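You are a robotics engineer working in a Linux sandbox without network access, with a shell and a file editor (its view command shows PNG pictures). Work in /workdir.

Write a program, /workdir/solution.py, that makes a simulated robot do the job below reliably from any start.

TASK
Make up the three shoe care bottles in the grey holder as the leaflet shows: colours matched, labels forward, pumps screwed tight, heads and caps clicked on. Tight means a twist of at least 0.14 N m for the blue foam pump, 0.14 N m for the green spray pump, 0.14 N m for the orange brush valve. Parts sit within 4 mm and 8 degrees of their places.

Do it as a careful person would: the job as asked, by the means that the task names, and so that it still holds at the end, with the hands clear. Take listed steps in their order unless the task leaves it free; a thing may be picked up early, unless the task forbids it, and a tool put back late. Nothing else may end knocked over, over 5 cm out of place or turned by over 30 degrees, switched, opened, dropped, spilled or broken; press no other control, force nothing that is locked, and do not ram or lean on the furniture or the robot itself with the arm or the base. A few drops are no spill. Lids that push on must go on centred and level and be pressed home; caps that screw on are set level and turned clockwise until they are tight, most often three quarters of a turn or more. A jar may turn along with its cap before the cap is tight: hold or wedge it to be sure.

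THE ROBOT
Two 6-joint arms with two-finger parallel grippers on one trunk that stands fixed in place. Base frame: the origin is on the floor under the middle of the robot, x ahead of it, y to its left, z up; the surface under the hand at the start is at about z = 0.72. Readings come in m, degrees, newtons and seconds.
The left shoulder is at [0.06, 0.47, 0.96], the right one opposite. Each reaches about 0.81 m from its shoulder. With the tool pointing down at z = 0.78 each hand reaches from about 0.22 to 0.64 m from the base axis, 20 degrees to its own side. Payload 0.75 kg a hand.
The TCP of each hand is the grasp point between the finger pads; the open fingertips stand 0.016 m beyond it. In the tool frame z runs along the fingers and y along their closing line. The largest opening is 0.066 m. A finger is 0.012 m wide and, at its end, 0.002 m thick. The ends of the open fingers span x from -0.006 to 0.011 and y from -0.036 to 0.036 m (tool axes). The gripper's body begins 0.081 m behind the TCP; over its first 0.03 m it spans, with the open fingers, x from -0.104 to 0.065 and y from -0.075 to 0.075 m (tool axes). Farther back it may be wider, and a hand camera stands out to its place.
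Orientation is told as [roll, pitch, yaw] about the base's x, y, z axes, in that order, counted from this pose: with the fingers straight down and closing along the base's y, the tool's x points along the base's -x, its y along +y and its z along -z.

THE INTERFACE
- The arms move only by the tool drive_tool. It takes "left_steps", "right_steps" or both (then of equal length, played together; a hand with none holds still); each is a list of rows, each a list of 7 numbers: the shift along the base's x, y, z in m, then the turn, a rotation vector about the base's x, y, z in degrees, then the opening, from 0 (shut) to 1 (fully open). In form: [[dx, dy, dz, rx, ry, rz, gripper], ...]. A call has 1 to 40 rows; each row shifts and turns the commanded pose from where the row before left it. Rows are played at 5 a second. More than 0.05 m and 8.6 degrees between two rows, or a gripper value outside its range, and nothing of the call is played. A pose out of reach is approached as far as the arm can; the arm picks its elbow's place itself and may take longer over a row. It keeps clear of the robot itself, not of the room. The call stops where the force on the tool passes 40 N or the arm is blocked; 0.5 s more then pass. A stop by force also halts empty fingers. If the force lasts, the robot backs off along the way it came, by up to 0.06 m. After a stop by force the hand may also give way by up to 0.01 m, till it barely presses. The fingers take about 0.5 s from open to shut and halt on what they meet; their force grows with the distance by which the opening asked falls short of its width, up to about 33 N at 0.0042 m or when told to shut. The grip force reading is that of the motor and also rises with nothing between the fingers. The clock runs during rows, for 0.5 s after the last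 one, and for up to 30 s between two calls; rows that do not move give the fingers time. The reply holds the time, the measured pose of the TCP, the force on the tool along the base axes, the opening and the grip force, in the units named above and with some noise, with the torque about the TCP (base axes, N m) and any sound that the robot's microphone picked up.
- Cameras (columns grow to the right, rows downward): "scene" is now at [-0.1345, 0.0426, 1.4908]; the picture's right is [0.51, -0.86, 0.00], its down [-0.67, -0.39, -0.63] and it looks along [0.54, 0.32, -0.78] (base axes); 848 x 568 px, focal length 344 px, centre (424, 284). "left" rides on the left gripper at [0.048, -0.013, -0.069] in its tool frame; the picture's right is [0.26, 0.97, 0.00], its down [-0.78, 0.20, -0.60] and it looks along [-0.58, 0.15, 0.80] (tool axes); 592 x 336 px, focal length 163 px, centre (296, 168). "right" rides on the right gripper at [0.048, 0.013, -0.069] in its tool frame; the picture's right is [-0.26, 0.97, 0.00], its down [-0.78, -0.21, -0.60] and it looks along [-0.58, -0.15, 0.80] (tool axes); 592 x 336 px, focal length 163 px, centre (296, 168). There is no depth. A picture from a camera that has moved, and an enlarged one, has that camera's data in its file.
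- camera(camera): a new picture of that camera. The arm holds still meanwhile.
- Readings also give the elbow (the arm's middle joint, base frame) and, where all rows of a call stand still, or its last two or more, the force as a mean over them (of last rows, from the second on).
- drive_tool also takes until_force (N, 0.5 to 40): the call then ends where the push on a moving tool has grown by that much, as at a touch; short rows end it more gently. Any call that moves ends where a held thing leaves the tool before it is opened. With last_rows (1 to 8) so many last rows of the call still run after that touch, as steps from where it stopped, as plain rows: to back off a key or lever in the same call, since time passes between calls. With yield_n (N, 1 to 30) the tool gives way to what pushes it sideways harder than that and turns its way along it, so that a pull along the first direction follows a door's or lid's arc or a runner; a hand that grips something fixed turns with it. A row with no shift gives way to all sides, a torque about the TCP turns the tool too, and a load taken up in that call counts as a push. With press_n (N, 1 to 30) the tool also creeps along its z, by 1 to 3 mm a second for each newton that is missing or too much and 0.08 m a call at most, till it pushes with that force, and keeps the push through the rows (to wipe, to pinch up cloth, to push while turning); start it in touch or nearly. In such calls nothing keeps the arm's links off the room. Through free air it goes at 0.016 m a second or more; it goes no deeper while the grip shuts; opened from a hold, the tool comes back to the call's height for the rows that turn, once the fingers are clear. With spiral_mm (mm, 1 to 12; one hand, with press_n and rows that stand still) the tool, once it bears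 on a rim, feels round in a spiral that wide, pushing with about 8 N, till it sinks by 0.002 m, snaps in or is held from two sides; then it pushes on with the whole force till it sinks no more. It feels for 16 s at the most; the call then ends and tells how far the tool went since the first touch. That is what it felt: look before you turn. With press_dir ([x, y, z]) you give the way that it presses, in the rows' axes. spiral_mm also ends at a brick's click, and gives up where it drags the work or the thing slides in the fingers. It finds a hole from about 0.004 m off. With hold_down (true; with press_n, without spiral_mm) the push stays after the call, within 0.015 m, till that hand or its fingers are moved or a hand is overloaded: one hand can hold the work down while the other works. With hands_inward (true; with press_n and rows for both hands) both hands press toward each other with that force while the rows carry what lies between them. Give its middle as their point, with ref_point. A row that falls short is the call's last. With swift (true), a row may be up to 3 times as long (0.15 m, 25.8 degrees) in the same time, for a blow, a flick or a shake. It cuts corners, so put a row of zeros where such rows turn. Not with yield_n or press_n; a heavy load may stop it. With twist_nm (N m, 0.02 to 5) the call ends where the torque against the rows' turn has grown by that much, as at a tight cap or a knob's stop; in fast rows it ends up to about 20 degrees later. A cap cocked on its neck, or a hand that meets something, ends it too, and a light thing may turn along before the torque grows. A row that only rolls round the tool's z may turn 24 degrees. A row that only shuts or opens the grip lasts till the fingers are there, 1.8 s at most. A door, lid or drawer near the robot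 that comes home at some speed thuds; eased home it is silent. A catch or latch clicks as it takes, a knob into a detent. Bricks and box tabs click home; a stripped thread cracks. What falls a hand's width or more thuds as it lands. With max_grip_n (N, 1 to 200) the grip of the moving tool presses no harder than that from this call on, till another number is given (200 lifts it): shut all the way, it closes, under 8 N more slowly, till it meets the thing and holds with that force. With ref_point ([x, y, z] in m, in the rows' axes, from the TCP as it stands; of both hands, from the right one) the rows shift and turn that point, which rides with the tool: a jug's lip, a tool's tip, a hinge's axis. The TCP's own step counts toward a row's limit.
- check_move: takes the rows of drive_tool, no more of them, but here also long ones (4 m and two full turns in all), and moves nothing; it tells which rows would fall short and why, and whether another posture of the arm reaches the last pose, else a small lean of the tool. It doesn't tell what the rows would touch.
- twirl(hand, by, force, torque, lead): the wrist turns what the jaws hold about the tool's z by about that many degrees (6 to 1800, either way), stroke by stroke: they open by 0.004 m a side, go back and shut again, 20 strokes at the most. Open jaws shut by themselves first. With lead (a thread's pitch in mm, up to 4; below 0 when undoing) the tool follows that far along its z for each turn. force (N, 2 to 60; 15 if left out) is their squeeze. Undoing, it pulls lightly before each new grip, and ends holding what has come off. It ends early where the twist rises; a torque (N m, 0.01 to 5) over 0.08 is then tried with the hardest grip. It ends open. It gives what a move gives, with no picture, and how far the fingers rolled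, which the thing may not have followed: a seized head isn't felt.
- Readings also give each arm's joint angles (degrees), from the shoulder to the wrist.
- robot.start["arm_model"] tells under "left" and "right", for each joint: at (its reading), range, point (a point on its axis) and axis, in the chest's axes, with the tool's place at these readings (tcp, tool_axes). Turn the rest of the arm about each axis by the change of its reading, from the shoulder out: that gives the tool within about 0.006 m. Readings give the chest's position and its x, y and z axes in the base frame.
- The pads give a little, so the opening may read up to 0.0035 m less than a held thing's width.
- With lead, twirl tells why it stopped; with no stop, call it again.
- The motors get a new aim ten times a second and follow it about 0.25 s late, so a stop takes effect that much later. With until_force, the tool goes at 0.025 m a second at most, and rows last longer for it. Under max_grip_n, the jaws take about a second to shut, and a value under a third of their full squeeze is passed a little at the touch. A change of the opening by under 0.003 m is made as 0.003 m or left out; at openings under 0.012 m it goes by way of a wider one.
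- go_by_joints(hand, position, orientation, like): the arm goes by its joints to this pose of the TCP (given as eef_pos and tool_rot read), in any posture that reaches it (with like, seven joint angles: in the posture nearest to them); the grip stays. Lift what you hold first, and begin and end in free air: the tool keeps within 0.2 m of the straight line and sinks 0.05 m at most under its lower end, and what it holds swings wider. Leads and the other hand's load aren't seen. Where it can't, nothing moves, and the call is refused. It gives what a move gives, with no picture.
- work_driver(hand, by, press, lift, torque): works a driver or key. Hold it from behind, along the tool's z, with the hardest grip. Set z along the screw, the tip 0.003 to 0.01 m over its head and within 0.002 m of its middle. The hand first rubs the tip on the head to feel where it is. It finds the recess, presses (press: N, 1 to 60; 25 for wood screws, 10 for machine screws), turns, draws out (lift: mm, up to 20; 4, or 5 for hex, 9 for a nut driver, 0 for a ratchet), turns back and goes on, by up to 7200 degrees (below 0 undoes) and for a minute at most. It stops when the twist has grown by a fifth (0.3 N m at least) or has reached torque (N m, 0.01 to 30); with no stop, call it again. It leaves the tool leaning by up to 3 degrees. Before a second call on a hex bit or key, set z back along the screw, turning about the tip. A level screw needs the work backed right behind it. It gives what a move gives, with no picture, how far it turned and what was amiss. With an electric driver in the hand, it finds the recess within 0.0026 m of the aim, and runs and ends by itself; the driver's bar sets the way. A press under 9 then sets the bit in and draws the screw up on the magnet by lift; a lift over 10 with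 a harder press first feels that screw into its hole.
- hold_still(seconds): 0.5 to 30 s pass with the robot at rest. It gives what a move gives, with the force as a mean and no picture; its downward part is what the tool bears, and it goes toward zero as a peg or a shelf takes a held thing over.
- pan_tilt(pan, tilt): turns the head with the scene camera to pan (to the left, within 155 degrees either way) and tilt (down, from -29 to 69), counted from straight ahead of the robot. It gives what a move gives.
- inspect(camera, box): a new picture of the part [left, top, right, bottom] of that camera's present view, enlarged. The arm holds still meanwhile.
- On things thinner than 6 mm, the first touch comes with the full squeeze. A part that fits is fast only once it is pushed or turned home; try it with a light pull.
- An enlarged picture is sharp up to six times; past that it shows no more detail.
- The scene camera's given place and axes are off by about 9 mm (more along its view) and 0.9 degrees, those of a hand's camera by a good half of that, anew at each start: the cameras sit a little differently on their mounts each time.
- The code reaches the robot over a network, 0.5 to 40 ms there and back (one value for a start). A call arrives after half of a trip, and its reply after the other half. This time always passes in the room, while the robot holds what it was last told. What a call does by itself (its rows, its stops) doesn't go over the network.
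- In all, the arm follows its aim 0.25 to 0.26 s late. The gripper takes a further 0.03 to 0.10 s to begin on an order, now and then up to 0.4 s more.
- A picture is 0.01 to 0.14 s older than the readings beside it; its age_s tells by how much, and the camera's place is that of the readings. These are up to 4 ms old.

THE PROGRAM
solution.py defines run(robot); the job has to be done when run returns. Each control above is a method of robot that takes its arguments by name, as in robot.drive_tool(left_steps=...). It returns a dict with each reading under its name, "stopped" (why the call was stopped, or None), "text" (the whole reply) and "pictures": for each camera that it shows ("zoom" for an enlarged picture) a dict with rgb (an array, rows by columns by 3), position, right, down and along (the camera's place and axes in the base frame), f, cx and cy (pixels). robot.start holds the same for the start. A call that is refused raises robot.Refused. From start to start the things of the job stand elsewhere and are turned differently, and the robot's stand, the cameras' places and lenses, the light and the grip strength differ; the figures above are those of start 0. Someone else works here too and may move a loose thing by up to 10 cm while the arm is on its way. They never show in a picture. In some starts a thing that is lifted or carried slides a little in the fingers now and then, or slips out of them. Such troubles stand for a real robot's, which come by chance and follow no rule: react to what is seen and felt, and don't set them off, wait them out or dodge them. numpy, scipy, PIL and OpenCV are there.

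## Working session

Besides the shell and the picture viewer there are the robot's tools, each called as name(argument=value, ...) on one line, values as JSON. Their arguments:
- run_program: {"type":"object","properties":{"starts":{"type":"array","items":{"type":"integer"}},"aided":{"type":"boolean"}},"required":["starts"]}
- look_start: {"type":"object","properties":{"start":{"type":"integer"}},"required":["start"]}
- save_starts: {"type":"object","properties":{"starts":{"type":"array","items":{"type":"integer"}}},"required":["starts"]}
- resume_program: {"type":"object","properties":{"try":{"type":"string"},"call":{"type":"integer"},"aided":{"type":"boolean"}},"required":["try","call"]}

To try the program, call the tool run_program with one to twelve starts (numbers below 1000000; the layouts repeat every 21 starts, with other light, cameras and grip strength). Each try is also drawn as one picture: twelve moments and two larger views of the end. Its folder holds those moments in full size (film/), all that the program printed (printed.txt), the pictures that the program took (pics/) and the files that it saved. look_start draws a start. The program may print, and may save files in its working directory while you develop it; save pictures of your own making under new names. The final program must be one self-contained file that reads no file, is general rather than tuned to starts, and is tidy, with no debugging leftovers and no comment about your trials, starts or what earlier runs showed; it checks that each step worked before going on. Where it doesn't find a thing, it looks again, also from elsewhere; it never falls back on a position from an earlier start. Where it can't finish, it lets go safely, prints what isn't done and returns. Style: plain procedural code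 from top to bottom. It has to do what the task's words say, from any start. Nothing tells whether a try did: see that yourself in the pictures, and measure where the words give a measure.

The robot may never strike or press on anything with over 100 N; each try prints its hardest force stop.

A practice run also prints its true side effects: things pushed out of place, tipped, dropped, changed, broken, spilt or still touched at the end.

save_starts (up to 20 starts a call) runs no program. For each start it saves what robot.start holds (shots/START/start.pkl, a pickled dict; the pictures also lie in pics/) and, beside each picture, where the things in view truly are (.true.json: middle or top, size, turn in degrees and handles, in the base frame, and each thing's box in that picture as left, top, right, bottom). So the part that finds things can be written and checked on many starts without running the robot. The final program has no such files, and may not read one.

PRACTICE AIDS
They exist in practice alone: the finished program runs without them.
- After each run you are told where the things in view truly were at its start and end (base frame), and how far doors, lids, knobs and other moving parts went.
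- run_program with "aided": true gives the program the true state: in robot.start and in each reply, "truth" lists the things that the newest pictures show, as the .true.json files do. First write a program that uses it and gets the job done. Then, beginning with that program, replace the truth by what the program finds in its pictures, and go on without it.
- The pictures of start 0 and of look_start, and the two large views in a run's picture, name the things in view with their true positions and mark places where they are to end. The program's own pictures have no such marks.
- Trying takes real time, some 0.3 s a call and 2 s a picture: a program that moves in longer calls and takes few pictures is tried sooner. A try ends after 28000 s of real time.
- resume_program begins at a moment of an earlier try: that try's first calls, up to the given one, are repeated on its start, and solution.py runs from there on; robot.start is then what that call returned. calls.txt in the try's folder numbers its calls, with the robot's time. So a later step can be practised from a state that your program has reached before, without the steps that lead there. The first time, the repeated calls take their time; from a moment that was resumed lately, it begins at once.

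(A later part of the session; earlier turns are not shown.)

```bash
cd /workdir && cat debug.py dev.py build.py exp4.py exp5.py mont.py; ls runs/013_start3
```

```text
import pickle, time as _time
np.set_printoptions(precision=2, suppress=True, linewidth=170)
_LOG = []
def log(*a):
    if not _LOG: _LOG.append(open('log.txt', 'w', buffering=1))
    print(*a, file=_LOG[0])
def tw(t): return np.r_[t[:3] / MM, t[3:] / DEG].round(1)
KNOWN = ('time:', 'chest ', 'head pan') + tuple(a + '_' + b for a in ('left', 'right') for b in ('eef_pos', 'tool_rot', 'ft_force', 'wrist_torque', 'width', 'grasp_force', 'joint angles', 'elbow'))
def trace(cell, arm, what, n, options):
    r = cell.reply
    extra = [l for l in r['text'].splitlines() if not l.startswith(KNOWN)]
    log(f"  #{cell.robot.n} {r['time']:6.1f} {arm.name[0]} {n:2d}", (arm.tool[:3, 3] / MM).round(1), 'w%.1f' % (arm.width / MM), 'g', r[arm.name + '_grasp_force'], 'F', arm.force, 'T', arm.torque, options or '', r['stopped'] or '', *extra)
class Spy:
    def __init__(self, robot, n=0): self.robot, self.n, self.start, self.Refused, self.moves = robot, n, robot.start, robot.Refused, []
    def __getattr__(self, name):
        def call(**k):
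            r = getattr(self.robot, name)(**k); self.n += 1
            if name == 'drive_tool':
                with open('moves.pkl', 'ab') as f: pickle.dump((self.n, k, {a: b for a, b in r.items() if a not in ('truth', 'pictures')}), f)
            return r
        return call
import sys, types
_m = types.ModuleType('recmod'); _m.Record = Record; Record.__module__ = 'recmod'; sys.modules['recmod'] = _m
def checkpoint(cell, name=''):
    spy = cell.robot; cell.robot = None
    pickle.dump(cell, open(f'cp{spy.n}.pkl', 'wb')); cell.robot = spy; log('CHECKPOINT', spy.n, name)
def restore(robot, run, n):
    cell = pickle.load(open(f'/workdir/runs/{run}/cp{n}.pkl', 'rb')); cell.robot = Spy(robot, n); return cell
def overlay(view, bodies, others=[], k=1, reach=1.5):
    im = cv2.resize(view.rgb, None, fx=k, fy=k, interpolation=cv2.INTER_CUBIC)[..., ::-1].copy()
    e = edge_residuals(view, bodies, others, reach)
    for p, m, s in zip(e.pixels, e.miss, e.scale):
        col = (255, 0, 255) if np.isnan(m) else (0, 255, 255) if abs(m) < max(1.2, .6 * s) else (0, 0, 255)
        x, y = np.round((p + .5) * k - .5).astype(int); im[max(y, 0):y + 2, max(x, 0):x + 2] = col
    return im
def grid(ims, cols, path='/workdir/v/a.png'):
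    h = max(i.shape[0] for i in ims); w = max(i.shape[1] for i in ims); o = []
    for i in ims:
        c = np.zeros((h, w, 3), 'uint8'); c[:i.shape[0], :i.shape[1]] = i; o.append(c)
    while len(o) % cols: o.append(np.zeros_like(o[0]))
    cv2.imwrite(path, np.vstack([np.hstack(o[i:i + cols]) for i in range(0, len(o), cols)]))
def short(b): return (b.colour[0] if b.colour else '') + b.kind[0].upper() + ('o' if b.kind == 'holder' else '')
def note_fit(cell, views, shown, result, camera, head, movers):
    cell.fits = getattr(cell, 'fits', 0) + 1
    big = [f"{short(b)}{tw(m.twist)}" for b, m in zip(shown, movers) if np.abs(tw(m.twist)).max() > 0.9]
    log(f"FIT {cell.fits} cam", tw(camera.twist) if camera else None, 'sd', tw(np.sqrt(np.diag(camera.remains))) if camera else None, 'head', tw(head.twist), ' '.join(f"{short(b)}:{int(a)}/{int(n)}" for b, a, n in zip(shown, result.agreed, result.expected) if n > 0), *big)
    if getattr(cell, 'draw', True): grid([overlay(v, shown) for v in views], 2 if len(views) < 5 else 3, f'fit{cell.fits:03d}.jpg')
def note_guess(cell, part, own, result, k):
    log('  guess', part.name, 'view', k, (core(part) / MM).round(0), part.pose[:3, 2], 'own %.2f' % own.share[0], 'all %d/%d' % (result.agreed[0], result.expected[0]))
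def true_things(cell):
    truth = cell.robot.camera(camera='scene').get('truth') or []; out = {}
    for t in truth:
        n = t['name']; c = [k for k in COLOURS if k in n]
        kind = 'bottle' if 'bottle' in n else 'cap' if 'cap' in n else 'head' if ('head' in n or 'button' in n) else 'pump' if ('pump' in n or 'valve' in n) else None
        if c and kind and 'size' in t and not (kind == 'bottle' and t['size'][2] > 0.11): out[c[0] + ' ' + kind] = t
        if n == 'yellow tray': out['H'] = np.array([t['centre'][0] + .063, t['centre'][1] - .375, .72])
    return out
def compare(cell, tag='', only=None):
    T = true_things(cell)
    if 'H' in T: cell.H = T['H']
    if not hasattr(cell, 'H'): return T
    out = []
    for p in only or cell.parts:
        t = T.get(p.name)
        if t and p.pose is not None:
            h = hull_points(p); mid = carry(inverse(cell.holder.pose) @ p.pose, (h.max(0) + h.min(0)) / 2)
            e = f"{short(p)}{((mid - (np.array(t['centre']) - cell.H)) / MM).round(1)}"
            if p.kind == 'bottle': e += 'y%.0f' % (wrap(heading((inverse(cell.holder.pose) @ p.pose)[:3, 0]) - (t['yaw'] + 90) * DEG) / DEG)
            if only: e += f" true{((np.array(t['centre']) - cell.H) / MM).round(1)} yaw{t['yaw']} tilt{t['tilt']} mine tilt%.1f" % (np.arccos(p.pose[2, 2]) / DEG)
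            out.append(e)
    log('TRUTH', tag, *out); return T
def snap(cell, name, arm=None, points=None):
    v = take_view(cell, arm, points); cv2.imwrite(name + '.jpg', v.rgb[..., ::-1]); return v
import glob,pickle,sys,time,json,os
exec(''.join(open(f).read() for f in sorted(glob.glob('/workdir/src/*.py')))+'\n'+open('/workdir/debug.py').read())
def truth_things(truth):
    out={}
    for t in truth:
        n=t['name']; c=[k for k in COLOURS if k in n]
        if not c: continue
        kind='bottle' if 'bottle' in n else 'cap' if 'cap' in n else 'head' if ('head' in n or 'button' in n) else 'pump' if ('pump' in n or 'valve' in n) else None
        if kind is None or 'size' not in t: continue
        if kind=='bottle' and t['size'][2]>0.11: continue
        b=thing(kind,c[0]); b.truth=t
        b.pose=frame(np.array(t['centre'])-UP*t['size'][2]/2,about(2,(t['yaw']+90)*DEG))
        out[b.name]=b
    return out
import glob,sys,re
final='final' in sys.argv
src=''.join(open(f).read() for f in sorted(glob.glob('/workdir/src/*.py')))
if final:
    src=''.join(l for l in src.splitlines(True) if '#DBG' not in l)
else:
    src+='\n\n'+open('/workdir/debug.py').read()
    for a in sys.argv[1:]: src+='\n\n'+open(a).read()
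open('/workdir/solution.py','w').write(src); print(len(src.splitlines()),'lines')
def look(cell, arm, focus, scene=False, scale=3.0):
    views=[take_view(cell,arm)]
    if scene: views.append(take_view(cell,None,np.vstack([corners(core(b),0.07) for b in focus])))
    lost=refine(cell,views,focus,scale); log('look lost',lost and [b.name for b in lost]); return lost
def take(cell,part,plan,force=20):
    arm=cell.arms[plan.arm]; G=part.grips; g=G.tools[plan.grip,plan.start]; w=G.width[plan.grip]
    travel(cell,arm,joints_to_reach(arm,part.pose@g@frame((0,0,-BACK_OFF))),min(w+2*GAP+4*MM,FULL_OPENING))
    look(cell,arm,[part])
    move_straight(cell,arm,part.pose@g); settle(cell,arm,part.pose@g,PAD); log('at grip',tw(twist_between(part.pose@g,arm.tool)))
    set_opening(cell,arm,0,max_grip_n=force)
    arm.load,arm.in_hand=part,inverse(arm.tool)@part.pose; log('in hand',tw(twist_between(inverse(g),arm.in_hand)))
    move_straight(cell,arm,shifted(arm.tool,.04*UP)); look(cell,arm,[part]); log('in hand',tw(twist_between(inverse(g),arm.in_hand)))
    compare(cell,'lifted',[part]); return arm
def release(cell,arm,w):
    arm.load=None; set_opening(cell,arm,w+2*GAP); move_straight(cell,arm,arm.tool@frame((0,0,-BACK_OFF)))
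def aim_for(arm,part,plan):
    want=plan.pose@part.grips.tools[plan.grip,plan.end]
    poses=plan.pose@frame(axes=about(2,np.arange(0,360,360 if part.kind=='bottle' else 1)*DEG))@inverse(arm.in_hand)
    return poses[np.einsum('nij,ij->n',poses[:,:3,:3],want[:3,:3]).argmax()]
def run(robot):
    cell=make_cell(robot); survey(cell); compare(cell,'survey')
    checkpoint(cell,'survey')
    for part in cell.parts[1:2]:
        goal=cell.holder.pose@frame((0,.075*(1-COLOURS.index(part.colour)),.003))
        for n in range(3):
            plan=plan_move(cell,part,goal); log('PLAN',part.name,vars(plan)['cost'],plan.arm,part.grips.lean[plan.grip]/DEG,plan.final)
            arm=take(cell,part,plan)
            up=RISE['bottle'] if plan.final else .03
            travel(cell,arm,joints_to_reach(arm,shifted(aim_for(arm,part,plan),up*UP)))
            look(cell,arm,[part],True); compare(cell,'hover',[part]); checkpoint(cell,'hover'); return
            T=aim_for(arm,part,plan); P=arm.in_hand[:3,3]
            if plan.final:
                move_straight(cell,arm,shifted(T,.040*UP)); settle(cell,arm,shifted(T,.040*UP),P); log('above',tw(twist_between(T,arm.tool)))
                for h in (.03,.015,.004,-.002,-.008):
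                    move_straight(cell,arm,shifted(T,h*UP),0.005); log('down',h,tw(twist_between(T,arm.tool)))
            else:
                move_straight(cell,arm,shifted(T,-.002*UP),0.005); log('down',tw(twist_between(T,arm.tool)))
            release(cell,arm,.042); part.pose=plan.pose
            look(cell,arm,[part],True); compare(cell,'placed',[part])
            if plan.final: break
def run(robot):
    cell=restore(robot,'012_start3',23); arm=cell.arms[0]; L=[]
    P={p.name:p for p in cell.parts}
    for name,a,hd in (('blue head',1,60),('blue head',1,130),('blue head',0,-60),('orange head',0,-30),('green head',1,20)):
        arm=cell.arms[a]; p=P[name]
        travel(cell,arm,joints_to_reach(arm,tool_pose(core(p)+(0,0,.075),hd*DEG,35*DEG)@frame((0,0,-.03))),FULL_OPENING)
        v=[take_view(cell,arm),take_view(cell,arm,corners(core(p),.02))]; refine(cell,v,[p]); cv2.imwrite(f'h{len(L)}.png',v[1].rgb[...,::-1])
        L.append((name,Record(**{k:x for k,x in vars(v[1]).items() if k not in('maps','screens','arm')}),p.pose))
    for name in ('blue head','orange head','green head'):
        p=P[name]; v=take_view(cell,None,corners(core(p),.02)); cv2.imwrite(f'h{len(L)}.png',v.rgb[116:452,128:720,::-1]); L.append((name,Record(**{k:x for k,x in vars(v).items() if k not in('maps','screens','arm')}),p.pose))
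    pickle.dump(L,open('log.pkl','wb'))
import sys,cv2,numpy as np
out,cols,scale=sys.argv[1],int(sys.argv[2]),float(sys.argv[3])
ims=[cv2.imread(f) for f in sys.argv[4:]]
h,w=[int(round(v*scale)) for v in ims[0].shape[:2]]
o=[]
for f,i in zip(sys.argv[4:],ims):
    k=min(w/i.shape[1],h/i.shape[0]); i=cv2.resize(i,None,fx=k,fy=k,interpolation=cv2.INTER_AREA)[:h,:w]
    c=np.zeros((h,w,3),'uint8'); c[:i.shape[0],:i.shape[1]]=i
    cv2.putText(c,f.split('/')[-1][:-4],(3,14),0,0.5,(255,0,255),1); o.append(c)
while len(o)%cols: o.append(np.zeros_like(o[0]))
cv2.imwrite(out,np.vstack([np.hstack(o[i:i+cols]) for i in range(0,len(o),cols)]))
calls.txt
film
film.png
fit009.jpg
fit010.jpg
fit011.jpg
fit012.jpg
fit013.jpg
fit014.jpg
h0.png
h1.png
h2.png
h3.png
h4.png
h5.png
h6.png
h7.png
log.pkl
log.txt
moves.pkl
pics
printed.txt
solution.py
```

```bash
cd /workdir/runs/013_start3 && python3 ../../mont.py /workdir/v/a.png 3 0.85 h0.png h1.png h2.png h3.png h4.png h5.png h6.png h7.png; cat log.txt | cut -c1-250 | head -40
```

```text
  #24   64.8 l 31 [ 297.8  492.2 1033.9] w65.9 g 0.1 F [ 0.1 -0.3 -0.8] T [-0.01 -0.03  0.02]   left joints allow a turn about the tool's z of: [160.0, -180.0]
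      q [  8. -26. 121.  -0.  85.   8.] err [ 0.19 -0.35  0.05 -0.01  0.2   0.09] way [ 1. -1.  1.  1.  1. -1.] [-1.4  0.5  1.1]
  #25   70.7 r 27 [347.4 -73.4 828.1] w65.9 g 0.1 F [-0.3 -0.5 -0.1] T [-0.06  0.    0.02]   right joints allow a turn about the tool's z of: [200.0, -160.0]
      q [ 56.  23. 114.  16.   8. -21.] err [-0.13 -0.09  0.24 -0.49 -0.1   0.68] way [ 0.  0.  0.  0. -1. -0.] [ 0.6 -1.8 -0.4]
FIT 9 cam [-1.2 -0.9 -0.2 -0.2 -0.4 -0.2] sd [0.6 0.6 0.6 0.1 0.1 0.1] head [0. 0. 0. 0. 0. 0.] Ho:271/279 bB:31/38 gB:53/62 oB:46/48 bP:43/73 gP:178/222 oP:67/104 bH:99/123 oH:14/14 bC:22/37 gC:69/70 oC:82/82 bB[-0.7  1.1  0.   0.  -0.   0.3] oP[-2.
  #28   75.1 r 16 [363.7 -71.3 826.2] w65.9 g 0.0 F [0.1 0.  1.2] T [ 0.04  0.07 -0.01]   right joints allow a turn about the tool's z of: [280.0, -60.0]
      q [  43.   39.   84.   37.   63. -108.] err [ 0.22  0.03  0.35 -0.12 -0.52  0.39] way [-1.  1. -1.  1.  1. -1.] [-1.4  0.1 -2.3]
FIT 10 cam [ 0.4 -0.5  1.2  0.4  0.5 -0. ] sd [0.8 0.6 0.6 0.2 0.2 0.1] head [0. 0. 0. 0. 0. 0.] Ho:147/151 bB:46/56 gB:20/28 oB:23/23 gP:69/80 bH:93/123 oH:10/11 bC:54/70 oC:84/86 gP[-1.2 -0.4 -0.1 -0.1 -0.1  0.4]
  #31   82.5 r 32 [ 294.  -505.5 1034.8] w65.9 g 0.2 F [-0.4 -0.1  0.7] T [ 0.04 -0.02  0.04]   right joints allow a turn about the tool's z of: [180.0, -160.0]
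      q [ -8. -26. 120.   0.  85.  -8.] err [-0.13  0.27 -0.43  0.    0.16 -0.33] way [-1. -1.  1. -1.  1.  1.] [ 1.4 -0.7  1.2]
  #32   89.4 l 31 [346.7 -44.1 828.5] w65.9 g 0.1 F [ 0.2 -1.5 -1. ] T [0.05 0.03 0.  ]   left joints allow a turn about the tool's z of: [180.0, -160.0]
      q [-63.  35.  93.   8.  16. -10.] err [ 0.12  0.16 -0.36  0.18  0.34 -0.17] way [-1.  1. -1.  1. -1. -1.] [ 1.8 -0.1 -0. ]
FIT 11 cam [-0.8  0.2 -0.8  0.   0.  -0. ] sd [0.6 0.8 0.6 0.1 0.2 0.2] head [0. 0. 0. 0. 0. 0.] Ho:302/306 R:69/81 bP:72/78 gP:67/81 oP:6/32 bH:63/127 bC:24/32 gC:47/47 oC:91/91 bH[ 0.6  1.1 -0.  -0.   0.   1.4] oC[-0.1  1.1  0.   0.   0.  -0. ]
FIT 12 cam [-0.8  0.1 -0.7  0.   0.  -0. ] sd [0.6 0.8 0.6 0.1 0.2 0.2] head [0. 0. 0. 0. 0. 0.] Ho:302/306 R:69/81 bP:72/78 gP:65/81 bH:62/127 bC:23/32 gC:47/47 oC:91/91 bH[ 0.6  1.1 -0.  -0.   0.   1.4] oC[-0.   1.1  0.   0.   0.  -0. ]
  #35   92.6 l 11 [391.6  68.1 826.6] w65.9 g 0.1 F [ 0.4 -0.5  0. ] T [0.02 0.02 0.02]   left joints allow a turn about the tool's z of: [250.0, -100.0]
      q [-58.  26. 109.  53.  18. -75.] err [-0.18  0.02 -0.1   0.58  0.03 -0.7 ] way [ 1. -1.  1.  1.  1. -1.] [-0.4 -1.5  0.7]
FIT 13 cam [-0.1  1.1 -0.1  0.   0.1 -0.1] sd [0.5 0.6 0.2 0.1 0.1 0.1] head [0. 0. 0. 0. 0. 0.] Ho:220/229 bB:195/228 gB:19/19 oB:124/128 bP:65/78 gP:31/40 bH:28/46 bC:61/69 gC:8/8 oC:88/88 bB[ 0.1 -1.9  0.1  0.  -0.  -0.6] bH[ 0.2  1.6 -0.   0.   0
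  #38   99.7 l 31 [ 299.4  494.1 1032.3] w65.9 g 0.0 F [-0.3 -0.1 -0.7] T [ 0.03  0.02 -0.02]   left joints allow a turn about the tool's z of: [160.0, -180.0]
      q [  8. -26. 121.  -0.  85.   8.] err [ 0.43  0.18  0.08 -0.06  0.06  0.53] way [ 0.  1.  0. -0. -1.  0.] [-0.5  1.4 -1.1]
  #39  105.0 r 24 [ 328.4 -328.2  829.8] w65.9 g 0.0 F [-0.5 -0.3  0.5] T [ 0.02  0.   -0.04]   right joints allow a turn about the tool's z of: [30.0, -320.0]
      q [  39.   -1.  155. -135.   13.  148.] err [ 0.25  0.01 -0.09  0.4   0.62  0.34] way [ 0.  0.  0. -0. -1.  0.] [1.6 0.8 1.3]
FIT 14 cam [ 0.1 -1.3  1.   0.1 -0.1  0. ] sd [1.3 0.8 0.7 0.1 0.2 0.2] head [0. 0. 0. 0. 0. 0.] Ho:2/2 R:61/63 bB:10/13 oB:12/12 bP:78/83 gP:53/72 bH:32/47 gH:123/125 oH:21/21 bC:6/6 oC:44/46 gH[-1.2 -1.6 -0.  -0.  -0.  -0.4]
```

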